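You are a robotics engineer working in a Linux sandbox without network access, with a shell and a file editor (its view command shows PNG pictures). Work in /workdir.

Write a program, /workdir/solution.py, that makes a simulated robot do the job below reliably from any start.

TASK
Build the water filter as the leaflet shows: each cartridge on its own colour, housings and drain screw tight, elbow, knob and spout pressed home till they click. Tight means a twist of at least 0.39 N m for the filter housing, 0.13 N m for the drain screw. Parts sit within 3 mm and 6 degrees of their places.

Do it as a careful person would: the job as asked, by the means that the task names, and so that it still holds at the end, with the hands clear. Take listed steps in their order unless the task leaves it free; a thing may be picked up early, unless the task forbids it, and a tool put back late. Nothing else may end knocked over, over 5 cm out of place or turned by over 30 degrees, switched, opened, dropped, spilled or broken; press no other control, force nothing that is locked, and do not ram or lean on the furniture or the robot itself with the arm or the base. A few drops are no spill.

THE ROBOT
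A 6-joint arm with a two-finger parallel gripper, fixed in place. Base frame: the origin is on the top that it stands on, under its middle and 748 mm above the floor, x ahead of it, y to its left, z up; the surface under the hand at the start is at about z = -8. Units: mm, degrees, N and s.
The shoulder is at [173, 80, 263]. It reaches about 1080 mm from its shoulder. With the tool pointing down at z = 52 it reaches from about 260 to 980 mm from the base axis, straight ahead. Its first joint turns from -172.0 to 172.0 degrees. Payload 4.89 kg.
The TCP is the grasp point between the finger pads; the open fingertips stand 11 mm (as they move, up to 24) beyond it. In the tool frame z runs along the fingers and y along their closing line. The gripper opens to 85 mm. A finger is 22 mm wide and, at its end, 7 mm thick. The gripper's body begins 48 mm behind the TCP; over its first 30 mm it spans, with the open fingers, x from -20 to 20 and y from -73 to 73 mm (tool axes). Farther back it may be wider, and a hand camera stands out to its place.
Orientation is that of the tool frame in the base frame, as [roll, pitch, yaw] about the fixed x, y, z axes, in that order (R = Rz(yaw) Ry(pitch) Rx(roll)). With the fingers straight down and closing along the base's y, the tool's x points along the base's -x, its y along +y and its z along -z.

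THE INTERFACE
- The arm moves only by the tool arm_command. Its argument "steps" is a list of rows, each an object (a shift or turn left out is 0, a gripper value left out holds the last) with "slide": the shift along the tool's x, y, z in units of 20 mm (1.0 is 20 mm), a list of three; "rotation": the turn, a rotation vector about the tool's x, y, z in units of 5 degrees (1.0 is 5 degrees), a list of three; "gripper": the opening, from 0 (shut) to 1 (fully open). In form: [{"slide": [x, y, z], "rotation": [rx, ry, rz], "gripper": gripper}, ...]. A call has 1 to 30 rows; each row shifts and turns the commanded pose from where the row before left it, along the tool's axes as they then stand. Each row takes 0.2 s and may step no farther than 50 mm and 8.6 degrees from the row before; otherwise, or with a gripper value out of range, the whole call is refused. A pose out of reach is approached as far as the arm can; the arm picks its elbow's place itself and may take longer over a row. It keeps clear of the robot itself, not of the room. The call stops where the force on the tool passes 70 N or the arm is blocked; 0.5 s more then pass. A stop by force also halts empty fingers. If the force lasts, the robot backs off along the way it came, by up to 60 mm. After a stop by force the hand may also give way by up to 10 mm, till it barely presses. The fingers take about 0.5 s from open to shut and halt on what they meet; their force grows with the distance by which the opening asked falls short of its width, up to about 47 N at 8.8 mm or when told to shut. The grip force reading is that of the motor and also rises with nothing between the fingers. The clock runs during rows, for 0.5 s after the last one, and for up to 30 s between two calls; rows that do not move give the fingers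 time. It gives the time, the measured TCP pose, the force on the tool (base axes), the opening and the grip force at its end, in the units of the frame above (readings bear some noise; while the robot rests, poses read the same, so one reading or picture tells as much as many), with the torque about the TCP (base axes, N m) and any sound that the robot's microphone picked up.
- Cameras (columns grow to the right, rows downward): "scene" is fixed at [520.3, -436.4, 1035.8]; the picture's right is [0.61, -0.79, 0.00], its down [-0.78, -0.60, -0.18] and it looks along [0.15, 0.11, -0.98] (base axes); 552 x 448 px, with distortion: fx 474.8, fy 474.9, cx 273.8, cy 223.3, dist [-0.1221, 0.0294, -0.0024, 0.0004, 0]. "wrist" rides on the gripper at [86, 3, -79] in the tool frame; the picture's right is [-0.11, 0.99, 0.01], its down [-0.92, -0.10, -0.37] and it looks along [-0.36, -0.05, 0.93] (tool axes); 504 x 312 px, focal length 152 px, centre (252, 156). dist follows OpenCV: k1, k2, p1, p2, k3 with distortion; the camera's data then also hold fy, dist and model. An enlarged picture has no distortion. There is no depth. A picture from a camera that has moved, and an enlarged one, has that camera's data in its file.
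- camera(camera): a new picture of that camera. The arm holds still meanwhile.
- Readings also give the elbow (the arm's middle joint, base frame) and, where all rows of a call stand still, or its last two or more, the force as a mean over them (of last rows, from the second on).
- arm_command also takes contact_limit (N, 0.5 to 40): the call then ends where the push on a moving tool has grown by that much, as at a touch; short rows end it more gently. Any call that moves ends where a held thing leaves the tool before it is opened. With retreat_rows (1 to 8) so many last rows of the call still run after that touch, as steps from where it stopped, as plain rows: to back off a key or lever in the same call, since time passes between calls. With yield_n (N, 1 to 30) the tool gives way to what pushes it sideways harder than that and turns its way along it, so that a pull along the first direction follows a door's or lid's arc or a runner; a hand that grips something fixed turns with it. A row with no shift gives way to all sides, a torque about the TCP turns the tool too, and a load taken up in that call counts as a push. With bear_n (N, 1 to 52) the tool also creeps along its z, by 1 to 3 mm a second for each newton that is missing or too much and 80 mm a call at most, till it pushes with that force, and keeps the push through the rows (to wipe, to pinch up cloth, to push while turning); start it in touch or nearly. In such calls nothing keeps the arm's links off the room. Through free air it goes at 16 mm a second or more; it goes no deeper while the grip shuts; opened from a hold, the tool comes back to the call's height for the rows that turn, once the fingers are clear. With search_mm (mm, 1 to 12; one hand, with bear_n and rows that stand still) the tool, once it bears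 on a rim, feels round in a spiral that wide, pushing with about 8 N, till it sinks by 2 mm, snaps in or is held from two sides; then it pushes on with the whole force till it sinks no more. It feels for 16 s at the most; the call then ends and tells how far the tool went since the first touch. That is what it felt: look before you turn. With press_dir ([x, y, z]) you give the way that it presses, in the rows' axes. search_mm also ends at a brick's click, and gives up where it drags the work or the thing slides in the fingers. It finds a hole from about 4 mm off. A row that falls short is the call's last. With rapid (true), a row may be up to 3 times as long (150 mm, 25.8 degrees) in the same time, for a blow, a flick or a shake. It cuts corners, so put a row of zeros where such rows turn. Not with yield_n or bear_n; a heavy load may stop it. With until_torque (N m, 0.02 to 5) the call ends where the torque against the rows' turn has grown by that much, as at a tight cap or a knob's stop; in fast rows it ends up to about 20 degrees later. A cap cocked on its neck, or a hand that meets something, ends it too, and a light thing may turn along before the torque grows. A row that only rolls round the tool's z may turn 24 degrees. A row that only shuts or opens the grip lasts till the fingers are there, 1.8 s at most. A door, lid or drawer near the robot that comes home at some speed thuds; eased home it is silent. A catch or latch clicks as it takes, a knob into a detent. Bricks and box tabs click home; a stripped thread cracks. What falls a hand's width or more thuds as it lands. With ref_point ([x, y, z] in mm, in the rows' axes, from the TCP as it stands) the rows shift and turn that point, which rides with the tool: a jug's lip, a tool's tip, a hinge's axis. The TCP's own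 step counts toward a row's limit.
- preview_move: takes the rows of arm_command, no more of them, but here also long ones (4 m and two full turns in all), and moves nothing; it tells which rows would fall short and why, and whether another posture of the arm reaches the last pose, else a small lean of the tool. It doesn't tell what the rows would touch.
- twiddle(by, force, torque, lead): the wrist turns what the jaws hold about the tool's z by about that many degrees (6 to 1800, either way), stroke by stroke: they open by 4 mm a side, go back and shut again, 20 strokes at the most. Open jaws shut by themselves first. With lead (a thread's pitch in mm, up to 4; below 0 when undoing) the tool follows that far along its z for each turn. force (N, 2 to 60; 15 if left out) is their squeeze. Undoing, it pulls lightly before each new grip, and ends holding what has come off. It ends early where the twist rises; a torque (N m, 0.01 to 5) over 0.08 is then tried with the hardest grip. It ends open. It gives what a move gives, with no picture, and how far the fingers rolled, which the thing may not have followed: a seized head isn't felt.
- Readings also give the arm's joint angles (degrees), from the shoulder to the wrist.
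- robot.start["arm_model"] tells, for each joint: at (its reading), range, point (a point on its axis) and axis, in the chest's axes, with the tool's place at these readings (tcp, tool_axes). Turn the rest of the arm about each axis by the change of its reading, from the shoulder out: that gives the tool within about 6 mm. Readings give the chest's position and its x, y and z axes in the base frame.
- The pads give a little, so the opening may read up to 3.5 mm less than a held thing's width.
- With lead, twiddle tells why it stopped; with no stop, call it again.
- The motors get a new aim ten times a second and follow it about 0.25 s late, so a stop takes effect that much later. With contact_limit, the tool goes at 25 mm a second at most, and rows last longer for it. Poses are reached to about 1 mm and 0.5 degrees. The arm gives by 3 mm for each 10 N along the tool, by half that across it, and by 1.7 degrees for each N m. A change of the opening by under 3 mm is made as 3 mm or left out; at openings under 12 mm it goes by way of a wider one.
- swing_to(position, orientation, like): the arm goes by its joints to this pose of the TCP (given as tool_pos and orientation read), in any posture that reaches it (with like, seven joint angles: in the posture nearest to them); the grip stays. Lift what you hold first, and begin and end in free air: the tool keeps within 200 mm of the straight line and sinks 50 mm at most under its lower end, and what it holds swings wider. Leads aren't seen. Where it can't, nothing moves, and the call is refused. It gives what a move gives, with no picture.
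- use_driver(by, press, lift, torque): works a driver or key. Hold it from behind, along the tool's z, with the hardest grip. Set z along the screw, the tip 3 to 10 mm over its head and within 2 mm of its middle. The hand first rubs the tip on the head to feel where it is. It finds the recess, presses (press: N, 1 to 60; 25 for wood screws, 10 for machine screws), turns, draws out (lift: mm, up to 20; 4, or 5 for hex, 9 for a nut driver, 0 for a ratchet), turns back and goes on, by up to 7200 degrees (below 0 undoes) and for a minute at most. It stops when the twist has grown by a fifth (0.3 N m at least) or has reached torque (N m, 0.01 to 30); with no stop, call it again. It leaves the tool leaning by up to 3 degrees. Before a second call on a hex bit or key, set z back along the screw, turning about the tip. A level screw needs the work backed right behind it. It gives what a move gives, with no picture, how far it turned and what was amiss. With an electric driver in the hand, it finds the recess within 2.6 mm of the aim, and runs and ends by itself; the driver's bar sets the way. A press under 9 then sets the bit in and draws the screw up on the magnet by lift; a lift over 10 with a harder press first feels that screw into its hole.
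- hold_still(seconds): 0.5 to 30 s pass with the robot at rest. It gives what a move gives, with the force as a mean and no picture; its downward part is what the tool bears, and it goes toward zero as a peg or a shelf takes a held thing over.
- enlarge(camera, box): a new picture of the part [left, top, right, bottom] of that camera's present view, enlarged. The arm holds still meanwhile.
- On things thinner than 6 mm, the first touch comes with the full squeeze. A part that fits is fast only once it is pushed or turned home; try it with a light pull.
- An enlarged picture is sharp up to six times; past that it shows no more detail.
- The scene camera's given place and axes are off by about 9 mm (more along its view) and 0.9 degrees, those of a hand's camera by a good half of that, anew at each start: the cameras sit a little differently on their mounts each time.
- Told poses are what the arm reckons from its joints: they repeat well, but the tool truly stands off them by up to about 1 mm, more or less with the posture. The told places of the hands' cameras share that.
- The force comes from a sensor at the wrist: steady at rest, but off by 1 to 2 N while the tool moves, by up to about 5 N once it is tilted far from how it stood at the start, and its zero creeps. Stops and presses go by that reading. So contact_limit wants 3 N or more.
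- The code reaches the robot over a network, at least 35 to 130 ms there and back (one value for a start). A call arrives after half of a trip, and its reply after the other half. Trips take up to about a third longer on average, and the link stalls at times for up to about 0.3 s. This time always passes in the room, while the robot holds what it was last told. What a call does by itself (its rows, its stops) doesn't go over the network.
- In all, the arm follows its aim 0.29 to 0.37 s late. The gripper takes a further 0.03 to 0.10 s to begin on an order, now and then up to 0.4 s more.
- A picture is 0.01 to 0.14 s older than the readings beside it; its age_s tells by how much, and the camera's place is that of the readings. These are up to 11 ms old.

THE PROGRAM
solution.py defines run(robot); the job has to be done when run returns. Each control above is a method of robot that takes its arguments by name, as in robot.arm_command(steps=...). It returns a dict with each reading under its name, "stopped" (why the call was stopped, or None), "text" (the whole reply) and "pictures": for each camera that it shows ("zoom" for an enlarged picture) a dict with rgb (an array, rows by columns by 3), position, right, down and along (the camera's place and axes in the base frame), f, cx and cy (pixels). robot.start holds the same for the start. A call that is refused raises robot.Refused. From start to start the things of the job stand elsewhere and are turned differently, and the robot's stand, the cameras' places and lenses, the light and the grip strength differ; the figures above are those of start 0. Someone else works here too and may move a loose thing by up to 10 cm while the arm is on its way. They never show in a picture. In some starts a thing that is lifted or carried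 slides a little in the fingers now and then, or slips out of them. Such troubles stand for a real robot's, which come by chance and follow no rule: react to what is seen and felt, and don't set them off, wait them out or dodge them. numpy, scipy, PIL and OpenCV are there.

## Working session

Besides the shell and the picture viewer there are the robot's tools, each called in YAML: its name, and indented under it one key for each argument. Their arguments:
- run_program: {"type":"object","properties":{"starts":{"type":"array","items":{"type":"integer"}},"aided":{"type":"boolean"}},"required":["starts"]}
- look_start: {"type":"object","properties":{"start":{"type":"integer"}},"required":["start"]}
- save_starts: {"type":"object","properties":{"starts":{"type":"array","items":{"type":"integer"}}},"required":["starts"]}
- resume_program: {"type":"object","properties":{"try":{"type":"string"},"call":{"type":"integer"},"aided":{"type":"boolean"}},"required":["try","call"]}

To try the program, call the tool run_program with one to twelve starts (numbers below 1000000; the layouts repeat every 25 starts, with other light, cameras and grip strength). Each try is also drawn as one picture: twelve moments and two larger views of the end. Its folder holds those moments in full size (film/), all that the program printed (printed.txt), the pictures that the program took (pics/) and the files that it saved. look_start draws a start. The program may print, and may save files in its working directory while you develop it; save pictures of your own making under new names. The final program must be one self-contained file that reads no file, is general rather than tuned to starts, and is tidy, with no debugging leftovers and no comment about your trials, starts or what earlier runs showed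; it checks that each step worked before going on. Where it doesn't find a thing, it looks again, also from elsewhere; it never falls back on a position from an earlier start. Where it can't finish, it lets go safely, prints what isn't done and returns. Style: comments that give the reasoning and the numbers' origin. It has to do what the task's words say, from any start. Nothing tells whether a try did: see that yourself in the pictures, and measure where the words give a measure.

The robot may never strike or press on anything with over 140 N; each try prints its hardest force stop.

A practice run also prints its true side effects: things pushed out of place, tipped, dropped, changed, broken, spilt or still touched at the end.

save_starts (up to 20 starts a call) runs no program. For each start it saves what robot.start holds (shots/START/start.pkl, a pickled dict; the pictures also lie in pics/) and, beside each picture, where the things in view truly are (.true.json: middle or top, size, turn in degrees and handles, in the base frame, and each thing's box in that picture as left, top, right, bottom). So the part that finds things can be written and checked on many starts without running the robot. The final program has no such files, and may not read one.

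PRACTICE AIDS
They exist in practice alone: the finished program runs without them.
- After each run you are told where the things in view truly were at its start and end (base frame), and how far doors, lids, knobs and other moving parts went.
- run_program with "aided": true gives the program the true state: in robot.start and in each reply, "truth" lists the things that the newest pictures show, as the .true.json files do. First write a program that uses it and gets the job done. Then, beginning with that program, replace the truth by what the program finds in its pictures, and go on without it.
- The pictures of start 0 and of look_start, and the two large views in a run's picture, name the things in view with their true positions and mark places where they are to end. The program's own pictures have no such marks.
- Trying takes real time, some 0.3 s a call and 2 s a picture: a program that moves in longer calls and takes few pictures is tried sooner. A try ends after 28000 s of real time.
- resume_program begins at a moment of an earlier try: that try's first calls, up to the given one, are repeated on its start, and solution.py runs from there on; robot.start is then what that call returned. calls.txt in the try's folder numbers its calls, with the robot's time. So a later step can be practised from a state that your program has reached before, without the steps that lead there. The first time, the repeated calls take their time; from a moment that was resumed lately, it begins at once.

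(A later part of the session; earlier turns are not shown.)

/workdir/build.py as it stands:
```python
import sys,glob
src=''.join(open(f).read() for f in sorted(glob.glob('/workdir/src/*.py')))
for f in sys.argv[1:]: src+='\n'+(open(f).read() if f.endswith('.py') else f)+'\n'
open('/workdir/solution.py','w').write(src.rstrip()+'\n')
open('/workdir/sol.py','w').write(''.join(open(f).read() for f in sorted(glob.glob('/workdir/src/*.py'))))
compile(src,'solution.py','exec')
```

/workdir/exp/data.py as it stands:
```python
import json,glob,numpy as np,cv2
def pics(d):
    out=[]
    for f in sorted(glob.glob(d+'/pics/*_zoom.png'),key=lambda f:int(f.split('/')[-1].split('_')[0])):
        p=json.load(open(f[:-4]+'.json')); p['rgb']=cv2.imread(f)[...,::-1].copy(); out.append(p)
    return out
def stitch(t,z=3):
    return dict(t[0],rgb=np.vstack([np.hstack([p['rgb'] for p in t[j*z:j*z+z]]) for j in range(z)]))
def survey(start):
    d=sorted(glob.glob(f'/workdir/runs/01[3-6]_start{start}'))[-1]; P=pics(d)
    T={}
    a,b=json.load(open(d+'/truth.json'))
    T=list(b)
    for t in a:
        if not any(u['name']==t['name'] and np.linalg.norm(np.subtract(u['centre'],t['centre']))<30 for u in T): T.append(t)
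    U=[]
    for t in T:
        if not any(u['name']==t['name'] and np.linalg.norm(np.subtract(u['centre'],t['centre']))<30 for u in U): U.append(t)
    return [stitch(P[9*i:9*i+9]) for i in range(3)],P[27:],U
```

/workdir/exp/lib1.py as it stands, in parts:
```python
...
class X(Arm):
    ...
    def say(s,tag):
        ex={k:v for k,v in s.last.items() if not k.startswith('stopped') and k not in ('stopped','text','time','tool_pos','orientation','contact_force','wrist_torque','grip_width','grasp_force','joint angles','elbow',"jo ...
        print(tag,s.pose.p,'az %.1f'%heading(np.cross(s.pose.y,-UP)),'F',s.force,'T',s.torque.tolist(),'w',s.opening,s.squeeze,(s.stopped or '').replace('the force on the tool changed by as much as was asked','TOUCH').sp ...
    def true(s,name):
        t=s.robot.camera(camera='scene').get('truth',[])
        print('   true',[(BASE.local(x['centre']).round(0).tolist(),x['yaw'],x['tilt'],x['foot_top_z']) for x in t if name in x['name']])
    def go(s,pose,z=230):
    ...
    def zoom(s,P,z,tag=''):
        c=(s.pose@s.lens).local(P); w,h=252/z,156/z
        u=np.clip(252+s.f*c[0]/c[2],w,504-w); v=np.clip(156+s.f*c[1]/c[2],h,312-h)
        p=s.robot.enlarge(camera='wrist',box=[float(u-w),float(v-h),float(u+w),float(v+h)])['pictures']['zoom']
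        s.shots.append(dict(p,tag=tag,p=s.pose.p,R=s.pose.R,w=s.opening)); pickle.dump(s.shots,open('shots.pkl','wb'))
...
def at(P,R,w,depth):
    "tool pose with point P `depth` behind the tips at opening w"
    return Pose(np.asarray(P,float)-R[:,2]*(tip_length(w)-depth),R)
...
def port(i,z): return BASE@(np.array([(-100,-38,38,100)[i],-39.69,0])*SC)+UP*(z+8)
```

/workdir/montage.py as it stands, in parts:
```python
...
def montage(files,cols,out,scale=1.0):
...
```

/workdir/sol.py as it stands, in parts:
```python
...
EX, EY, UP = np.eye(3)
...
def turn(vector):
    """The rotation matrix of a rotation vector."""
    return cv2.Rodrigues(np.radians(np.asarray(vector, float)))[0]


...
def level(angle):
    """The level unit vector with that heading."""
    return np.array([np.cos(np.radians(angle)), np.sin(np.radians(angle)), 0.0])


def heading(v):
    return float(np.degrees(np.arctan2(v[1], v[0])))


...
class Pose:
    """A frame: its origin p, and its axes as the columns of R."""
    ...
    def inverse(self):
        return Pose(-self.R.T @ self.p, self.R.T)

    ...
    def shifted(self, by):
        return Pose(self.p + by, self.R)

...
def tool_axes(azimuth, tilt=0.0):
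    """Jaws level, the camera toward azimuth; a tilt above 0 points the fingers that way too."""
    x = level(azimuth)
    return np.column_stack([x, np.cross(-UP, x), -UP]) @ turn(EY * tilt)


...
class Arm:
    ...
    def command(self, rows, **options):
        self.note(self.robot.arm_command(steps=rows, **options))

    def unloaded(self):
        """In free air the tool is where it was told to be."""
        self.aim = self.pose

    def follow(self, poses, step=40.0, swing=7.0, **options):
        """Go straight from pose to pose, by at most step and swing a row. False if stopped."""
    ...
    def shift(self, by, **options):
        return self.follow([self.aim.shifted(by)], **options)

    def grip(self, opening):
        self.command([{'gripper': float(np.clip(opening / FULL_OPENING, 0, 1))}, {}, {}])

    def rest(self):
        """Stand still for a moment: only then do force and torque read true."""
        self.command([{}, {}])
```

run_program:
  starts: [106,107,108,109,110,111,112,113,114,115,117,122]
  aided: true

```text
start 106: the program ran to its end; ended at 31 s after 41 calls; force stops 0; side effects: none; picture: runs/014_start106/film.png
truly, at the start (base frame, mm): filter base middle [659.0, -181.0, 18.0], turned -36.0 degrees; seal ring middle [554.0, -277.0, 8.0], turned 165.0 degrees; core tube middle [868.0, -564.0, 54.0], turned 113.0 degrees; sediment cartridge middle [539.0, -383.0, 41.0], turned 67.0 degrees; seal ring middle [636.0, -328.0, 8.0], turned 160.0 degrees; core tube middle [909.0, -503.0, 54.0], turned -80.0 degrees; carbon cartridge middle [662.0, 108.0, 41.0], turned -113.0 degrees; seal ring middle [717.0, -373.0, 8.0], turned 144.0 degrees; core tube middle [949.0, -442.0, 54.0], turned -14.0 degrees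; resin cartridge middle [558.0, 30.0, 42.0], turned -56.0 degrees; filter housing middle [380.0, -102.0, 23.0], turned -66.0 degrees; filter housing middle [501.0, -65.0, 23.0], turned 50.0 degrees; filter housing middle [737.0, -48.0, 23.0], turned 128.0 degrees; inlet elbow middle [822.0, -159.0, 2.0], turned -14.0 degrees; drain screw middle [456.0, -274.0, 7.0], turned -13.0 degrees; flow knob middle [767.0, -465.0, 8.0], turned -125.0 degrees
truly, at the end (base frame, mm): filter base middle [659.0, -181.0, 18.0], turned -36.0 degrees; seal ring middle [554.0, -277.0, 8.0], turned 165.0 degrees; core tube middle [868.0, -564.0, 54.0], turned 113.0 degrees; sediment cartridge middle [539.0, -383.0, 41.0], turned 67.0 degrees; seal ring middle [636.0, -328.0, 8.0], turned 160.0 degrees; core tube middle [909.0, -503.0, 54.0], turned -80.0 degrees; carbon cartridge middle [662.0, 108.0, 41.0], turned -113.0 degrees; seal ring middle [717.0, -373.0, 8.0], turned 144.0 degrees; core tube middle [949.0, -442.0, 54.0], turned -14.0 degrees; resin cartridge middle [558.0, 30.0, 42.0], turned -56.0 degrees; filter housing middle [380.0, -102.0, 23.0], turned -66.0 degrees; filter housing middle [501.0, -65.0, 23.0], turned 50.0 degrees; filter housing middle [737.0, -48.0, 23.0], turned 128.0 degrees; inlet elbow middle [822.0, -159.0, 2.0], turned -14.0 degrees; drain screw middle [456.0, -274.0, 7.0], turned -13.0 degrees; flow knob middle [767.0, -465.0, 8.0], turned -125.0 degrees

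start 107: the program ran to its end; ended at 33 s after 41 calls; force stops 0; side effects: none; picture: runs/014_start107/film.png
truly, at the start (base frame, mm): filter base middle [674.0, -119.0, 18.0], turned 130.0 degrees; seal ring middle [537.0, -217.0, 8.0], turned -76.0 degrees; core tube middle [801.0, -383.0, 53.0], turned 104.0 degrees; sediment cartridge middle [385.0, 22.0, 41.0], turned 37.0 degrees; seal ring middle [581.0, -295.0, 8.0], turned 133.0 degrees; core tube middle [849.0, -329.0, 53.0], turned -102.0 degrees; carbon cartridge middle [533.0, 87.0, 41.0], turned 120.0 degrees; seal ring middle [635.0, -366.0, 8.0], turned -67.0 degrees; core tube middle [897.0, -274.0, 53.0], turned -146.0 degrees; resin cartridge middle [369.0, -177.0, 41.0], turned -94.0 degrees; filter housing middle [266.0, -62.0, 22.0], turned -131.0 degrees; filter housing middle [464.0, -36.0, 23.0], turned -81.0 degrees; filter housing middle [538.0, 207.0, 23.0], turned 54.0 degrees; inlet elbow middle [981.0, -321.0, 2.0], turned -106.0 degrees; drain screw middle [915.0, -368.0, 7.0], turned -141.0 degrees; flow knob middle [729.0, -433.0, 8.0], turned 9.0 degrees
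truly, at the end (base frame, mm): filter base middle [674.0, -119.0, 18.0], turned 130.0 degrees; seal ring middle [537.0, -217.0, 8.0], turned -76.0 degrees; core tube middle [801.0, -383.0, 53.0], turned 104.0 degrees; sediment cartridge middle [385.0, 22.0, 41.0], turned 37.0 degrees; seal ring middle [581.0, -295.0, 8.0], turned 133.0 degrees; core tube middle [849.0, -329.0, 53.0], turned -102.0 degrees; carbon cartridge middle [533.0, 87.0, 41.0], turned 120.0 degrees; seal ring middle [635.0, -366.0, 8.0], turned -67.0 degrees; core tube middle [897.0, -274.0, 53.0], turned -146.0 degrees; resin cartridge middle [369.0, -177.0, 41.0], turned -94.0 degrees; filter housing middle [266.0, -62.0, 22.0], turned -131.0 degrees; filter housing middle [464.0, -36.0, 23.0], turned -81.0 degrees; filter housing middle [538.0, 207.0, 23.0], turned 54.0 degrees; inlet elbow middle [981.0, -321.0, 2.0], turned -106.0 degrees; filter spout middle [942.0, -191.0, 72.0], turned 94.0 degrees; pinion gear middle [320.0, 34.0, 3.0], turned -66.0 degrees
GO FAILED [ 282.4 -313.1  418.8] az 132.3 F [ 0.1  0.4 -0.1] T [-0.06, 0.03, 0.04] w 85.3 0.2

start 108: the program ran to its end; ended at 30 s after 40 calls; force stops 0; side effects: none; picture: runs/014_start108/film.png
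truly, at the start (base frame, mm): filter base middle [613.0, -139.0, 21.0], turned 158.0 degrees; seal ring middle [429.0, -210.0, 13.0], turned -30.0 degrees; core tube middle [847.0, -412.0, 52.0], turned -43.0 degrees; sediment cartridge middle [623.0, -6.0, 41.0], turned 23.0 degrees; seal ring middle [513.0, -259.0, 13.0], turned -43.0 degrees; core tube middle [890.0, -363.0, 52.0], turned 99.0 degrees; carbon cartridge middle [287.0, -305.0, 41.0], turned -134.0 degrees; seal ring middle [582.0, -311.0, 13.0], turned 144.0 degrees; core tube middle [933.0, -314.0, 52.0], turned 122.0 degrees; resin cartridge middle [442.0, -309.0, 41.0], turned 150.0 degrees; filter housing middle [414.0, -36.0, 25.0], turned -111.0 degrees; filter housing middle [342.0, 16.0, 25.0], turned 43.0 degrees; filter housing middle [518.0, 48.0, 25.0], turned -83.0 degrees; inlet elbow middle [687.0, -39.0, 6.0], turned 72.0 degrees; drain screw middle [778.0, -89.0, 11.0], turned -173.0 degrees; flow knob middle [627.0, -498.0, 12.0], turned 3.0 degrees
truly, at the end (base frame, mm): filter base middle [613.0, -139.0, 21.0], turned 158.0 degrees; seal ring middle [429.0, -210.0, 13.0], turned -30.0 degrees; core tube middle [847.0, -412.0, 52.0], turned -43.0 degrees; sediment cartridge middle [623.0, -6.0, 41.0], turned 23.0 degrees; seal ring middle [513.0, -259.0, 13.0], turned -43.0 degrees; core tube middle [890.0, -363.0, 52.0], turned 99.0 degrees; carbon cartridge middle [287.0, -305.0, 41.0], turned -134.0 degrees; seal ring middle [582.0, -311.0, 13.0], turned 144.0 degrees; core tube middle [933.0, -314.0, 52.0], turned 122.0 degrees; resin cartridge middle [442.0, -309.0, 41.0], turned 150.0 degrees; filter housing middle [414.0, -36.0, 25.0], turned -111.0 degrees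; filter housing middle [342.0, 16.0, 25.0], turned 43.0 degrees; filter housing middle [518.0, 48.0, 25.0], turned -83.0 degrees; inlet elbow middle [687.0, -39.0, 6.0], turned 72.0 degrees; drain screw middle [778.0, -89.0, 11.0], turned -173.0 degrees; flow knob middle [627.0, -498.0, 12.0], turned 3.0 degrees
GO FAILED [ 282.8 -313.8  420.9] az 132.2 F [0.2 0.1 0.3] T [-0.03, 0.05, 0.02] w 85.1 0.0

start 109: the program ran to its end; ended at 34 s after 41 calls; force stops 0; side effects: none; picture: runs/014_start109/film.png
truly, at the start (base frame, mm): filter base middle [636.0, -276.0, 14.0], turned -37.0 degrees; seal ring middle [485.0, -301.0, 6.0], turned -66.0 degrees; core tube middle [752.0, -521.0, 46.0], turned 13.0 degrees; sediment cartridge middle [529.0, -42.0, 35.0], turned 92.0 degrees; seal ring middle [530.0, -379.0, 6.0], turned -61.0 degrees; core tube middle [803.0, -477.0, 46.0], turned -171.0 degrees; carbon cartridge middle [656.0, -76.0, 35.0], turned -72.0 degrees; seal ring middle [584.0, -449.0, 6.0], turned -43.0 degrees; core tube middle [854.0, -434.0, 46.0], turned 112.0 degrees; resin cartridge middle [517.0, -152.0, 35.0], turned 13.0 degrees; filter housing middle [365.0, -195.0, 18.0], turned 163.0 degrees; filter housing middle [380.0, -26.0, 18.0], turned -81.0 degrees; filter housing middle [495.0, 70.0, 18.0], turned 141.0 degrees; inlet elbow middle [689.0, -506.0, -1.0], turned -126.0 degrees; drain screw middle [891.0, -484.0, 4.0], turned 166.0 degrees; flow knob middle [810.0, -277.0, 6.0], turned 141.0 degrees
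truly, at the end (base frame, mm): filter base middle [636.0, -276.0, 14.0], turned -37.0 degrees; seal ring middle [485.0, -301.0, 6.0], turned -66.0 degrees; core tube middle [752.0, -521.0, 46.0], turned 13.0 degrees; sediment cartridge middle [529.0, -42.0, 35.0], turned 92.0 degrees; seal ring middle [530.0, -379.0, 6.0], turned -61.0 degrees; core tube middle [803.0, -477.0, 46.0], turned -171.0 degrees; carbon cartridge middle [656.0, -76.0, 35.0], turned -72.0 degrees; seal ring middle [584.0, -449.0, 6.0], turned -43.0 degrees; core tube middle [854.0, -434.0, 46.0], turned 112.0 degrees; resin cartridge middle [517.0, -152.0, 35.0], turned 13.0 degrees; filter housing middle [365.0, -195.0, 18.0], turned 163.0 degrees; filter housing middle [380.0, -26.0, 18.0], turned -81.0 degrees; filter housing middle [495.0, 70.0, 18.0], turned 141.0 degrees; inlet elbow middle [689.0, -506.0, -1.0], turned -126.0 degrees; drain screw middle [891.0, -484.0, 4.0], turned 166.0 degrees; flow knob middle [810.0, -277.0, 6.0], turned 141.0 degrees
GO FAILED [ 283.  -312.5  421. ] az 132.2 F [ 1.   0.1 -0.5] T [-0.03, 0.12, -0.01] w 85.3 0.0

start 110: the program ran to its end; ended at 35 s after 41 calls; force stops 0; side effects: none; picture: runs/014_start110/film.png
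truly, at the start (base frame, mm): filter base middle [666.0, -172.0, 20.0], turned -24.0 degrees; seal ring middle [408.0, -155.0, 14.0], turned 176.0 degrees; core tube middle [815.0, -377.0, 52.0], turned -175.0 degrees; sediment cartridge middle [556.0, -12.0, 41.0], turned -63.0 degrees; seal ring middle [487.0, -210.0, 14.0], turned -48.0 degrees; core tube middle [867.0, -338.0, 52.0], turned -166.0 degrees; carbon cartridge middle [471.0, -10.0, 41.0], turned 62.0 degrees; seal ring middle [570.0, -263.0, 14.0], turned 124.0 degrees; core tube middle [918.0, -298.0, 52.0], turned -179.0 degrees; resin cartridge middle [301.0, -272.0, 41.0], turned -158.0 degrees; filter housing middle [328.0, -27.0, 25.0], turned -115.0 degrees; filter housing middle [402.0, 134.0, 25.0], turned 136.0 degrees; filter housing middle [560.0, 181.0, 24.0], turned 137.0 degrees; inlet elbow middle [800.0, -518.0, 5.0], turned 139.0 degrees; drain screw middle [944.0, -345.0, 10.0], turned 141.0 degrees; flow knob middle [877.0, -442.0, 12.0], turned -164.0 degrees
truly, at the end (base frame, mm): filter base middle [666.0, -172.0, 20.0], turned -24.0 degrees; seal ring middle [408.0, -155.0, 14.0], turned 176.0 degrees; core tube middle [815.0, -377.0, 52.0], turned -175.0 degrees; sediment cartridge middle [556.0, -12.0, 41.0], turned -63.0 degrees; seal ring middle [487.0, -210.0, 14.0], turned -48.0 degrees; core tube middle [867.0, -338.0, 52.0], turned -166.0 degrees; carbon cartridge middle [471.0, -10.0, 41.0], turned 62.0 degrees; seal ring middle [570.0, -263.0, 14.0], turned 124.0 degrees; core tube middle [918.0, -298.0, 52.0], turned -179.0 degrees; resin cartridge middle [301.0, -272.0, 41.0], turned -158.0 degrees; filter housing middle [328.0, -27.0, 25.0], turned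 -115.0 degrees; filter housing middle [402.0, 134.0, 25.0], turned 136.0 degrees; filter housing middle [560.0, 181.0, 24.0], turned 137.0 degrees; inlet elbow middle [800.0, -518.0, 5.0], turned 139.0 degrees; drain screw middle [944.0, -345.0, 10.0], turned 141.0 degrees; flow knob middle [877.0, -442.0, 12.0], turned -164.0 degrees

start 111: the program ran to its end; ended at 33 s after 41 calls; force stops 0; side effects: none; picture: runs/014_start111/film.png
truly, at the start (base frame, mm): filter base middle [754.0, -206.0, 20.0], turned -52.0 degrees; seal ring middle [573.0, -250.0, 9.0], turned 143.0 degrees; core tube middle [888.0, -490.0, 56.0], turned -90.0 degrees; sediment cartridge middle [876.0, -113.0, 43.0], turned -49.0 degrees; seal ring middle [643.0, -323.0, 9.0], turned 148.0 degrees; core tube middle [942.0, -438.0, 56.0], turned 159.0 degrees; carbon cartridge middle [557.0, -369.0, 43.0], turned -80.0 degrees; seal ring middle [719.0, -393.0, 9.0], turned 120.0 degrees; core tube middle [997.0, -386.0, 56.0], turned -135.0 degrees; resin cartridge middle [421.0, -124.0, 43.0], turned -106.0 degrees; filter housing middle [639.0, -26.0, 25.0], turned -153.0 degrees; filter housing middle [364.0, -212.0, 24.0], turned -173.0 degrees; filter housing middle [470.0, 66.0, 25.0], turned -34.0 degrees; inlet elbow middle [929.0, -180.0, 3.0], turned 71.0 degrees; drain screw middle [730.0, -468.0, 8.0], turned -41.0 degrees; flow knob middle [686.0, -516.0, 10.0], turned 37.0 degrees
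truly, at the end (base frame, mm): filter base middle [754.0, -206.0, 20.0], turned -52.0 degrees; seal ring middle [573.0, -250.0, 9.0], turned 143.0 degrees; core tube middle [888.0, -490.0, 56.0], turned -90.0 degrees; sediment cartridge middle [876.0, -113.0, 43.0], turned -49.0 degrees; seal ring middle [643.0, -323.0, 9.0], turned 148.0 degrees; core tube middle [942.0, -438.0, 56.0], turned 159.0 degrees; carbon cartridge middle [557.0, -369.0, 43.0], turned -80.0 degrees; seal ring middle [719.0, -393.0, 9.0], turned 120.0 degrees; core tube middle [997.0, -386.0, 56.0], turned -135.0 degrees; resin cartridge middle [421.0, -124.0, 43.0], turned -106.0 degrees; filter housing middle [639.0, -26.0, 25.0], turned -153.0 degrees; filter housing middle [364.0, -212.0, 24.0], turned -173.0 degrees; filter housing middle [470.0, 66.0, 25.0], turned -34.0 degrees; inlet elbow middle [929.0, -180.0, 3.0], turned 71.0 degrees; drain screw middle [730.0, -468.0, 8.0], turned -41.0 degrees; flow knob middle [686.0, -516.0, 10.0], turned 37.0 degrees

start 112: the program ran to its end; ended at 34 s after 41 calls; force stops 0; side effects: none; picture: runs/014_start112/film.png
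truly, at the start (base frame, mm): filter base middle [664.0, -227.0, 13.0], turned -41.0 degrees; seal ring middle [510.0, -240.0, 6.0], turned -19.0 degrees; core tube middle [814.0, -448.0, 45.0], turned 19.0 degrees; sediment cartridge middle [357.0, -86.0, 34.0], turned -122.0 degrees; seal ring middle [586.0, -301.0, 6.0], turned 155.0 degrees; core tube middle [862.0, -404.0, 45.0], turned -94.0 degrees; carbon cartridge middle [495.0, -147.0, 34.0], turned -46.0 degrees; seal ring middle [648.0, -359.0, 6.0], turned -42.0 degrees; core tube middle [910.0, -359.0, 45.0], turned 135.0 degrees; resin cartridge middle [622.0, -42.0, 34.0], turned -43.0 degrees; filter housing middle [330.0, -339.0, 17.0], turned 88.0 degrees; filter housing middle [420.0, -48.0, 18.0], turned 135.0 degrees; filter housing middle [531.0, 91.0, 18.0], turned -154.0 degrees; inlet elbow middle [739.0, -124.0, -1.0], turned -88.0 degrees; drain screw middle [562.0, -405.0, 3.0], turned 92.0 degrees; flow knob middle [788.0, -159.0, 5.0], turned 153.0 degrees
truly, at the end (base frame, mm): filter base middle [664.0, -227.0, 13.0], turned -41.0 degrees; seal ring middle [510.0, -240.0, 6.0], turned -19.0 degrees; core tube middle [814.0, -448.0, 45.0], turned 19.0 degrees; sediment cartridge middle [357.0, -86.0, 34.0], turned -122.0 degrees; seal ring middle [586.0, -301.0, 6.0], turned 155.0 degrees; core tube middle [862.0, -404.0, 45.0], turned -94.0 degrees; carbon cartridge middle [495.0, -147.0, 34.0], turned -46.0 degrees; seal ring middle [648.0, -359.0, 6.0], turned -42.0 degrees; core tube middle [910.0, -359.0, 45.0], turned 135.0 degrees; resin cartridge middle [622.0, -42.0, 34.0], turned -43.0 degrees; filter housing middle [330.0, -339.0, 17.0], turned 88.0 degrees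; filter housing middle [420.0, -48.0, 18.0], turned 135.0 degrees; filter housing middle [531.0, 91.0, 18.0], turned -154.0 degrees; inlet elbow middle [739.0, -124.0, -1.0], turned -88.0 degrees; drain screw middle [562.0, -405.0, 3.0], turned 92.0 degrees; flow knob middle [788.0, -159.0, 5.0], turned 153.0 degrees

start 113: the program ran to its end; ended at 31 s after 41 calls; force stops 0; side effects: none; picture: runs/014_start113/film.png
truly, at the start (base frame, mm): filter base middle [685.0, -89.0, 15.0], turned -28.0 degrees; seal ring middle [527.0, -161.0, 6.0], turned 139.0 degrees; core tube middle [820.0, -383.0, 49.0], turned 150.0 degrees; sediment cartridge middle [487.0, -260.0, 37.0], turned -90.0 degrees; seal ring middle [595.0, -228.0, 6.0], turned 162.0 degrees; core tube middle [857.0, -323.0, 49.0], turned 112.0 degrees; carbon cartridge middle [622.0, 99.0, 37.0], turned -71.0 degrees; seal ring middle [661.0, -291.0, 6.0], turned 131.0 degrees; core tube middle [893.0, -262.0, 49.0], turned -39.0 degrees; resin cartridge middle [692.0, 41.0, 37.0], turned -151.0 degrees; filter housing middle [430.0, 132.0, 20.0], turned 119.0 degrees; filter housing middle [494.0, 28.0, 20.0], turned -164.0 degrees; filter housing middle [431.0, -63.0, 20.0], turned -33.0 degrees; inlet elbow middle [872.0, -395.0, -1.0], turned 15.0 degrees; drain screw middle [608.0, -324.0, 4.0], turned -45.0 degrees; flow knob middle [693.0, -402.0, 6.0], turned -113.0 degrees
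truly, at the end (base frame, mm): filter base middle [685.0, -89.0, 15.0], turned -28.0 degrees; seal ring middle [527.0, -161.0, 6.0], turned 139.0 degrees; core tube middle [820.0, -383.0, 49.0], turned 150.0 degrees; sediment cartridge middle [487.0, -260.0, 37.0], turned -90.0 degrees; seal ring middle [595.0, -228.0, 6.0], turned 162.0 degrees; core tube middle [857.0, -323.0, 49.0], turned 112.0 degrees; carbon cartridge middle [622.0, 99.0, 37.0], turned -71.0 degrees; seal ring middle [661.0, -291.0, 6.0], turned 131.0 degrees; core tube middle [893.0, -262.0, 49.0], turned -39.0 degrees; resin cartridge middle [692.0, 41.0, 37.0], turned -151.0 degrees; filter housing middle [430.0, 132.0, 20.0], turned 119.0 degrees; filter housing middle [494.0, 28.0, 20.0], turned -164.0 degrees; filter housing middle [431.0, -63.0, 20.0], turned -33.0 degrees; inlet elbow middle [872.0, -395.0, -1.0], turned 15.0 degrees; drain screw middle [608.0, -324.0, 4.0], turned -45.0 degrees; flow knob middle [693.0, -402.0, 6.0], turned -113.0 degrees

start 114: the program ran to its end; ended at 33 s after 41 calls; force stops 0; side effects: none; picture: runs/014_start114/film.png
truly, at the start (base frame, mm): filter base middle [668.0, -235.0, 18.0], turned -36.0 degrees; seal ring middle [535.0, -318.0, 8.0], turned 139.0 degrees; core tube middle [857.0, -510.0, 53.0], turned -8.0 degrees; sediment cartridge middle [715.0, -97.0, 41.0], turned 113.0 degrees; seal ring middle [608.0, -364.0, 8.0], turned -54.0 degrees; core tube middle [919.0, -470.0, 53.0], turned -150.0 degrees; carbon cartridge middle [484.0, -386.0, 41.0], turned -39.0 degrees; seal ring middle [667.0, -414.0, 8.0], turned -43.0 degrees; core tube middle [980.0, -430.0, 53.0], turned 137.0 degrees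; resin cartridge middle [473.0, -156.0, 41.0], turned 29.0 degrees; filter housing middle [331.0, -204.0, 22.0], turned -143.0 degrees; filter housing middle [396.0, -82.0, 23.0], turned 93.0 degrees; filter housing middle [531.0, 39.0, 23.0], turned 55.0 degrees; inlet elbow middle [870.0, -222.0, 1.0], turned -55.0 degrees; drain screw middle [618.0, -457.0, 6.0], turned 151.0 degrees; flow knob middle [717.0, -539.0, 7.0], turned 151.0 degrees
truly, at the end (base frame, mm): filter base middle [668.0, -235.0, 18.0], turned -36.0 degrees; seal ring middle [535.0, -318.0, 8.0], turned 139.0 degrees; core tube middle [857.0, -510.0, 53.0], turned -8.0 degrees; sediment cartridge middle [715.0, -97.0, 41.0], turned 113.0 degrees; seal ring middle [608.0, -364.0, 8.0], turned -54.0 degrees; core tube middle [919.0, -470.0, 53.0], turned -150.0 degrees; carbon cartridge middle [484.0, -386.0, 41.0], turned -39.0 degrees; seal ring middle [667.0, -414.0, 8.0], turned -43.0 degrees; core tube middle [980.0, -430.0, 53.0], turned 137.0 degrees; resin cartridge middle [473.0, -156.0, 41.0], turned 29.0 degrees; filter housing middle [331.0, -204.0, 22.0], turned -143.0 degrees; filter housing middle [396.0, -82.0, 23.0], turned 93.0 degrees; filter housing middle [531.0, 39.0, 23.0], turned 55.0 degrees; inlet elbow middle [870.0, -222.0, 1.0], turned -55.0 degrees; drain screw middle [618.0, -457.0, 6.0], turned 151.0 degrees; flow knob middle [717.0, -539.0, 7.0], turned 151.0 degrees

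start 115: the program ran to its end; ended at 33 s after 41 calls; force stops 0; side effects: none; picture: runs/014_start115/film.png
truly, at the start (base frame, mm): filter base middle [635.0, -274.0, 16.0], turned -46.0 degrees; seal ring middle [444.0, -309.0, 6.0], turned 165.0 degrees; core tube middle [710.0, -586.0, 51.0], turned 65.0 degrees; sediment cartridge middle [345.0, -296.0, 39.0], turned 86.0 degrees; seal ring middle [515.0, -376.0, 6.0], turned 134.0 degrees; core tube middle [766.0, -540.0, 51.0], turned 145.0 degrees; carbon cartridge middle [431.0, 78.0, 39.0], turned -84.0 degrees; seal ring middle [582.0, -435.0, 6.0], turned 168.0 degrees; core tube middle [822.0, -494.0, 51.0], turned 105.0 degrees; resin cartridge middle [390.0, -69.0, 39.0], turned 38.0 degrees; filter housing middle [470.0, -124.0, 21.0], turned 179.0 degrees; filter housing middle [293.0, -213.0, 21.0], turned -102.0 degrees; filter housing middle [499.0, -10.0, 21.0], turned 153.0 degrees; inlet elbow middle [607.0, -66.0, 0.0], turned -110.0 degrees; drain screw middle [822.0, -614.0, 2.0], turned 44.0 degrees; flow knob middle [516.0, -512.0, 7.0], turned -69.0 degrees
truly, at the end (base frame, mm): filter base middle [635.0, -274.0, 16.0], turned -46.0 degrees; seal ring middle [444.0, -309.0, 6.0], turned 165.0 degrees; core tube middle [710.0, -586.0, 51.0], turned 65.0 degrees; sediment cartridge middle [345.0, -296.0, 39.0], turned 86.0 degrees; seal ring middle [515.0, -376.0, 6.0], turned 134.0 degrees; core tube middle [766.0, -540.0, 51.0], turned 145.0 degrees; carbon cartridge middle [431.0, 78.0, 39.0], turned -84.0 degrees; seal ring middle [582.0, -435.0, 6.0], turned 168.0 degrees; core tube middle [822.0, -494.0, 51.0], turned 105.0 degrees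; resin cartridge middle [390.0, -69.0, 39.0], turned 38.0 degrees; filter housing middle [470.0, -124.0, 21.0], turned 179.0 degrees; filter housing middle [293.0, -213.0, 21.0], turned -102.0 degrees; filter housing middle [499.0, -10.0, 21.0], turned 153.0 degrees; inlet elbow middle [607.0, -66.0, 0.0], turned -110.0 degrees; drain screw middle [822.0, -614.0, 2.0], turned 44.0 degrees; flow knob middle [516.0, -512.0, 7.0], turned -69.0 degrees

start 117: the program ran to its end; ended at 29 s after 40 calls; force stops 0; side effects: none; picture: runs/014_start117/film.png
truly, at the start (base frame, mm): filter base middle [597.0, -259.0, 16.0], turned 134.0 degrees; seal ring middle [468.0, -312.0, 9.0], turned -49.0 degrees; core tube middle [626.0, -621.0, 47.0], turned 146.0 degrees; sediment cartridge middle [535.0, -45.0, 37.0], turned 117.0 degrees; seal ring middle [490.0, -397.0, 9.0], turned 115.0 degrees; core tube middle [680.0, -586.0, 47.0], turned 54.0 degrees; carbon cartridge middle [611.0, -85.0, 37.0], turned -8.0 degrees; seal ring middle [524.0, -480.0, 9.0], turned -68.0 degrees; core tube middle [735.0, -551.0, 47.0], turned -13.0 degrees; resin cartridge middle [418.0, -77.0, 37.0], turned 48.0 degrees; filter housing middle [386.0, -191.0, 51.0], turned 122.0 degrees; filter housing middle [264.0, -342.0, 20.0], turned 87.0 degrees; filter housing middle [466.0, 67.0, 20.0], turned -67.0 degrees; inlet elbow middle [795.0, -268.0, 1.0], turned 87.0 degrees; drain screw middle [761.0, -636.0, 6.0], turned -76.0 degrees; flow knob middle [789.0, -597.0, 8.0], turned 122.0 degrees
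truly, at the end (base frame, mm): filter base middle [597.0, -259.0, 16.0], turned 134.0 degrees; seal ring middle [468.0, -312.0, 9.0], turned -49.0 degrees; core tube middle [626.0, -621.0, 47.0], turned 146.0 degrees; sediment cartridge middle [535.0, -45.0, 37.0], turned 117.0 degrees; seal ring middle [490.0, -397.0, 9.0], turned 115.0 degrees; core tube middle [680.0, -586.0, 47.0], turned 54.0 degrees; carbon cartridge middle [611.0, -85.0, 37.0], turned -8.0 degrees; seal ring middle [524.0, -480.0, 9.0], turned -68.0 degrees; core tube middle [735.0, -551.0, 47.0], turned -13.0 degrees; resin cartridge middle [418.0, -77.0, 37.0], turned 48.0 degrees; filter housing middle [386.0, -191.0, 51.0], turned 122.0 degrees; filter housing middle [264.0, -342.0, 20.0], turned 87.0 degrees; filter housing middle [466.0, 67.0, 20.0], turned -67.0 degrees; inlet elbow middle [795.0, -268.0, 1.0], turned 87.0 degrees; drain screw middle [761.0, -636.0, 6.0], turned -76.0 degrees; flow knob middle [789.0, -597.0, 8.0], turned 122.0 degrees

start 122: the program ran to its end; ended at 34 s after 41 calls; force stops 0; side effects: none; picture: runs/014_start122/film.png
truly, at the start (base frame, mm): filter base middle [734.0, -202.0, 21.0], turned -38.0 degrees; seal ring middle [549.0, -233.0, 11.0], turned -22.0 degrees; core tube middle [832.0, -470.0, 55.0], turned 166.0 degrees; sediment cartridge middle [474.0, 47.0, 43.0], turned -109.0 degrees; seal ring middle [616.0, -283.0, 11.0], turned 115.0 degrees; core tube middle [892.0, -430.0, 55.0], turned 115.0 degrees; carbon cartridge middle [611.0, 192.0, 43.0], turned -128.0 degrees; seal ring middle [682.0, -332.0, 11.0], turned 156.0 degrees; core tube middle [953.0, -391.0, 55.0], turned -63.0 degrees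; resin cartridge middle [669.0, 32.0, 43.0], turned 119.0 degrees; filter housing middle [389.0, -221.0, 25.0], turned 29.0 degrees; filter housing middle [542.0, -9.0, 25.0], turned -121.0 degrees; filter housing middle [748.0, -55.0, 25.0], turned 146.0 degrees; inlet elbow middle [620.0, -379.0, 4.0], turned -7.0 degrees; drain screw middle [965.0, -499.0, 9.0], turned -78.0 degrees; flow knob middle [852.0, -313.0, 10.0], turned 51.0 degrees
truly, at the end (base frame, mm): filter base middle [734.0, -202.0, 21.0], turned -38.0 degrees; seal ring middle [549.0, -233.0, 11.0], turned -22.0 degrees; core tube middle [832.0, -470.0, 55.0], turned 166.0 degrees; sediment cartridge middle [474.0, 47.0, 43.0], turned -109.0 degrees; seal ring middle [616.0, -283.0, 11.0], turned 115.0 degrees; core tube middle [892.0, -430.0, 55.0], turned 115.0 degrees; carbon cartridge middle [611.0, 192.0, 43.0], turned -128.0 degrees; seal ring middle [682.0, -332.0, 11.0], turned 156.0 degrees; core tube middle [953.0, -391.0, 55.0], turned -63.0 degrees; resin cartridge middle [669.0, 32.0, 43.0], turned 119.0 degrees; filter housing middle [389.0, -221.0, 25.0], turned 29.0 degrees; filter housing middle [542.0, -9.0, 25.0], turned -121.0 degrees; filter housing middle [748.0, -55.0, 25.0], turned 146.0 degrees; inlet elbow middle [620.0, -379.0, 4.0], turned -7.0 degrees; drain screw middle [965.0, -499.0, 9.0], turned -78.0 degrees; flow knob middle [852.0, -313.0, 10.0], turned 51.0 degrees
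```

```bash
cd /workdir; ls -ld --time-style=full-iso runs/014* | cut -c40-; python3 - <<'E'
import sys; sys.path+=['.','exp']
from data import *; from montage import montage
from v0 import *
ims=[]
for s in [106,107,108,109,110,111,112,113,114,115,117,122]:
    P,C,T=survey(s)
    ims.append(cv2.rotate(P[1]['rgb'][...,::-1],cv2.ROTATE_180)[150:,150:1300])
montage(ims,3,'tmp/m1.png',0.5)
E
```

```text
4 14:23:40.046416622 +0000 runs/014_start106
4 14:24:02.702417577 +0000 runs/014_start107
4 14:24:17.254418191 +0000 runs/014_start108
4 14:24:18.698418252 +0000 runs/014_start109
4 14:24:19.330418278 +0000 runs/014_start110
4 14:24:02.718417578 +0000 runs/014_start111
4 14:23:42.150416710 +0000 runs/014_start112
4 14:23:59.394417438 +0000 runs/014_start113
4 14:24:02.742417579 +0000 runs/014_start114
4 14:23:42.646416731 +0000 runs/014_start115
4 14:23:41.062416664 +0000 runs/014_start117
4 14:24:20.426418325 +0000 runs/014_start122
```

View /workdir/tmp/m1.png

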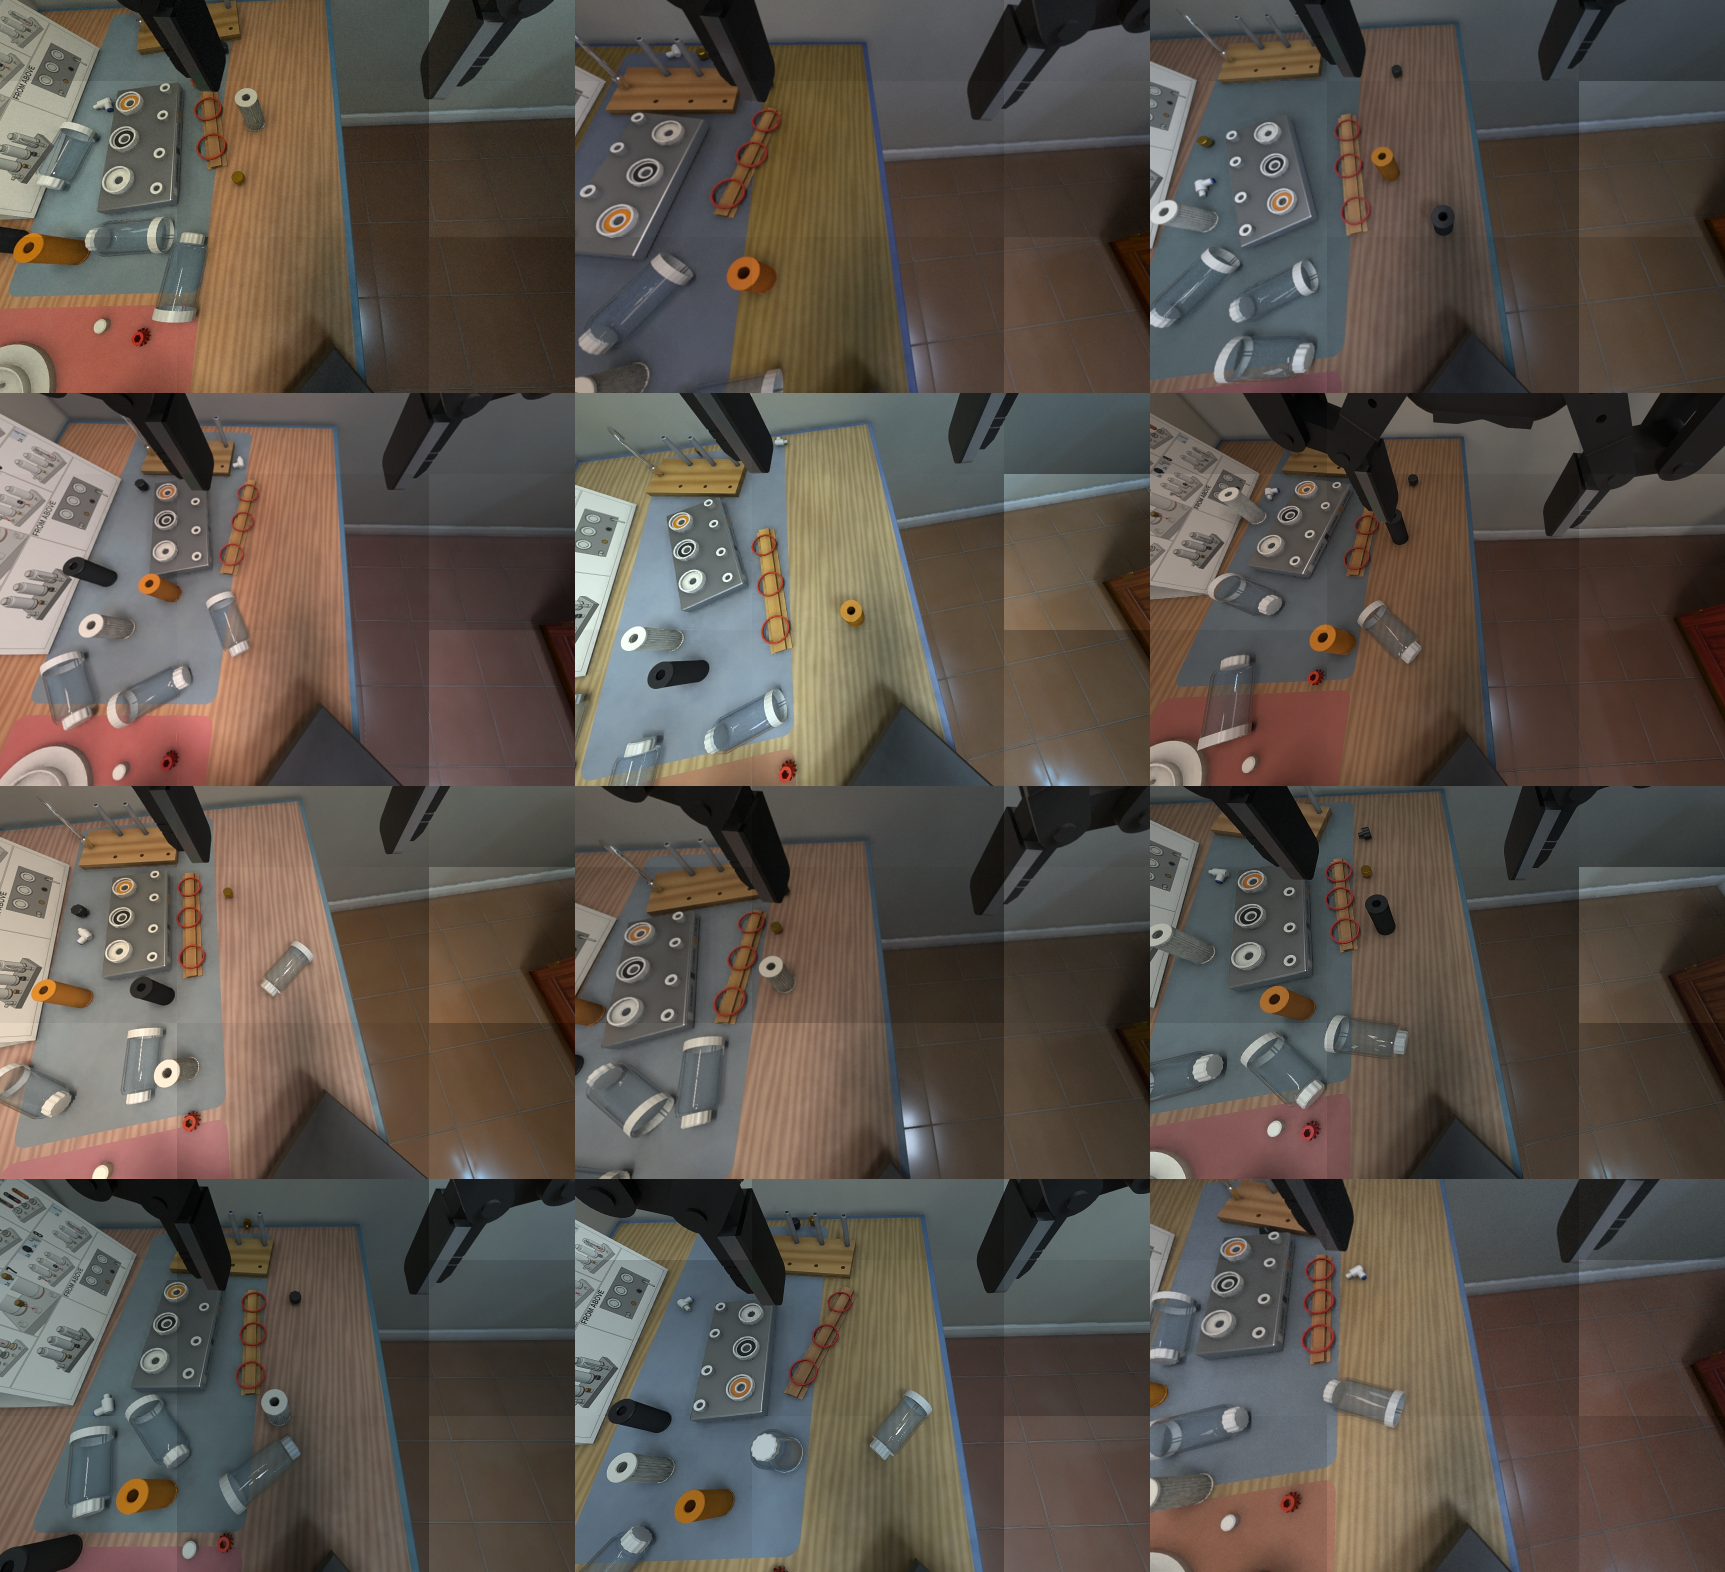

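```bash
cd /workdir
cat > exp/e11.py <<'E'
def down_dir(a): return (a.pose.R.T@-UP).tolist()
def bear(a,fs):
    a.heard=''
    for f in fs:
        a.command([{}]*4,bear_n=f,yield_n=2,press_dir=down_dir(a)); a.say('bear %d t=%.1f'%(f,a.last['time']))
        if a.heard: break
    a.command([{}]*4,bear_n=1,yield_n=2,press_dir=down_dir(a)); a.say('unload t=%.1f'%a.last['time'])
def run(robot):
    a=X(robot); R=tool_axes(227)
    a.grip(50); a.go(at([592.9,-672.3,43],tool_axes(150),27,14),120); a.unloaded(); a.follow([at([592.9,-672.3,23],tool_axes(150),27,14)],step=8); a.zoom(a.pose@[0,0,15],5); a.grip(0); a.say('knob'); a.shift(UP*80); a.zoom(a.pose@[0,0,25],5)
    a.go(at(port(2,37+31+15),R,27,14),120); a.unloaded(); a.follow([at(port(2,37+31+5),R,27,14)],step=5); a.shift(-UP*20,step=2,contact_limit=4); a.say('down'); a.true('knob')
    bear(a,(6,12,25,40,52))
    a.true('knob'); a.grip(45); a.say('open'); a.unloaded(); a.shift(UP*40); a.say('off'); a.zoom(port(2,50),6)
    G=np.array([666-9.0,-592-1.5,1.2]); R=tool_axes(15,58)
    g=at(G+UP*3.5,R,34,3); a.go(g.shifted(UP*10),120); a.follow([g],step=3,contact_limit=4); a.zoom(G,4); a.grip(0); a.say('elbow'); 
    part=Pose([666+17,-592+13.8,1.2],np.column_stack([level(-75),np.cross(level(195),level(-75)),level(195)])); hold=a.pose.inverse()@part
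    a.shift(UP*80); a.zoom(a.pose@[0,0,25],4)
    goal=Pose(port(0,42),turn(UP*(180-42.96+15))); a.go(goal@hold.inverse(),150); a.true('elbow')
    a.shift(-UP*20,step=2,contact_limit=4); a.say('down'); a.true('elbow')
    bear(a,(6,12,25,40,52)); a.true('elbow'); a.grip(50); a.unloaded(); a.shift(UP*40); a.true('elbow'); a.true('base'); a.zoom(port(0,50),5)
    R=tool_axes(227)
    a.go(at([491.7,-466.3,39],R,23,12),120); a.unloaded(); a.follow([at([491.7,-466.3,19],R,23,12)],step=8); a.grip(0); a.say('screw'); a.shift(UP*80); R=tool_axes(290)
    a.go(at(port(1,37+27+15),R,23,12),120); a.unloaded(); a.follow([at(port(1,37+27+5),R,23,12)],step=5); a.shift(-UP*18,step=2,contact_limit=4); a.say('down')
    a.grip(32); a.grip(21.5); a.say('light')
    for k in range(12):
        a.command([{'rotation':[0,0,3],'slide':[0,0,1.5/24/20]}]*18,until_torque=0.08); a.say('turn t=%.1f'%a.last['time']); a.true('screw')
        if a.stopped: break
        a.command([{'gripper':32/85}]+[{'rotation':[0,0,-4.5]}]*12+[{'gripper':21.5/85}])
    a.command([{'gripper':32/85}]+[{'rotation':[0,0,-4.5]}]*3+[{'gripper':0}]); a.rest(); a.say('regrip')
    for k in range(25):
        a.command([{'rotation':[0,0,0.4]}]); print('%.1f %.2f'%(heading(a.pose.x),a.torque[2]),a.heard,end='; '); a.heard=''
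    a.grip(45); a.unloaded(); a.shift(UP*40); a.zoom(port(1,40),4); a.true('screw'); a.true('base')
E
python3 build.py exp/lib1.py exp/e11.py; grep -n "twiddle" runs/010_start0/calls.txt; tail -52 runs/010_start0/calls.txt | tr '\n' ';'
```

```text
121:121 297.6 s twiddle
123:123 313.4 s twiddle
125:125 326.2 s twiddle
163 415.8 s arm_command;164 420.4 s arm_command;165 420.5 s camera;166 422.0 s arm_command;167 423.2 s arm_command;168 423.3 s camera;169 424.9 s arm_command;170 431.6 s arm_command;171 433.4 s arm_command;172 434.9 s arm_command;173 436.9 s arm_command;174 438.1 s arm_command;175 438.2 s enlarge;176 444.9 s arm_command;177 446.8 s arm_command;178 446.9 s enlarge;179 447.7 s arm_command;180 450.1 s arm_command;181 451.7 s arm_command;182 451.8 s camera;183 457.2 s arm_command;184 458.2 s arm_command;185 459.6 s arm_command;186 466.4 s arm_command;187 467.3 s arm_command;188 467.4 s enlarge;189 473.4 s arm_command;190 479.5 s arm_command;191 479.6 s camera;192 481.0 s arm_command;193 484.1 s arm_command;194 486.0 s arm_command;195 492.1 s arm_command;196 492.2 s camera;197 494.0 s arm_command;198 497.2 s arm_command;199 499.2 s arm_command;200 505.3 s arm_command;201 505.4 s camera;202 507.6 s arm_command;203 510.7 s arm_command;204 512.5 s arm_command;205 518.7 s arm_command;206 518.8 s camera;207 521.0 s arm_command;208 524.1 s arm_command;209 525.9 s arm_command;210 528.0 s arm_command;211 529.2 s arm_command;212 529.3 s camera;213 535.3 s arm_command;214 535.4 s enlarge;
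```

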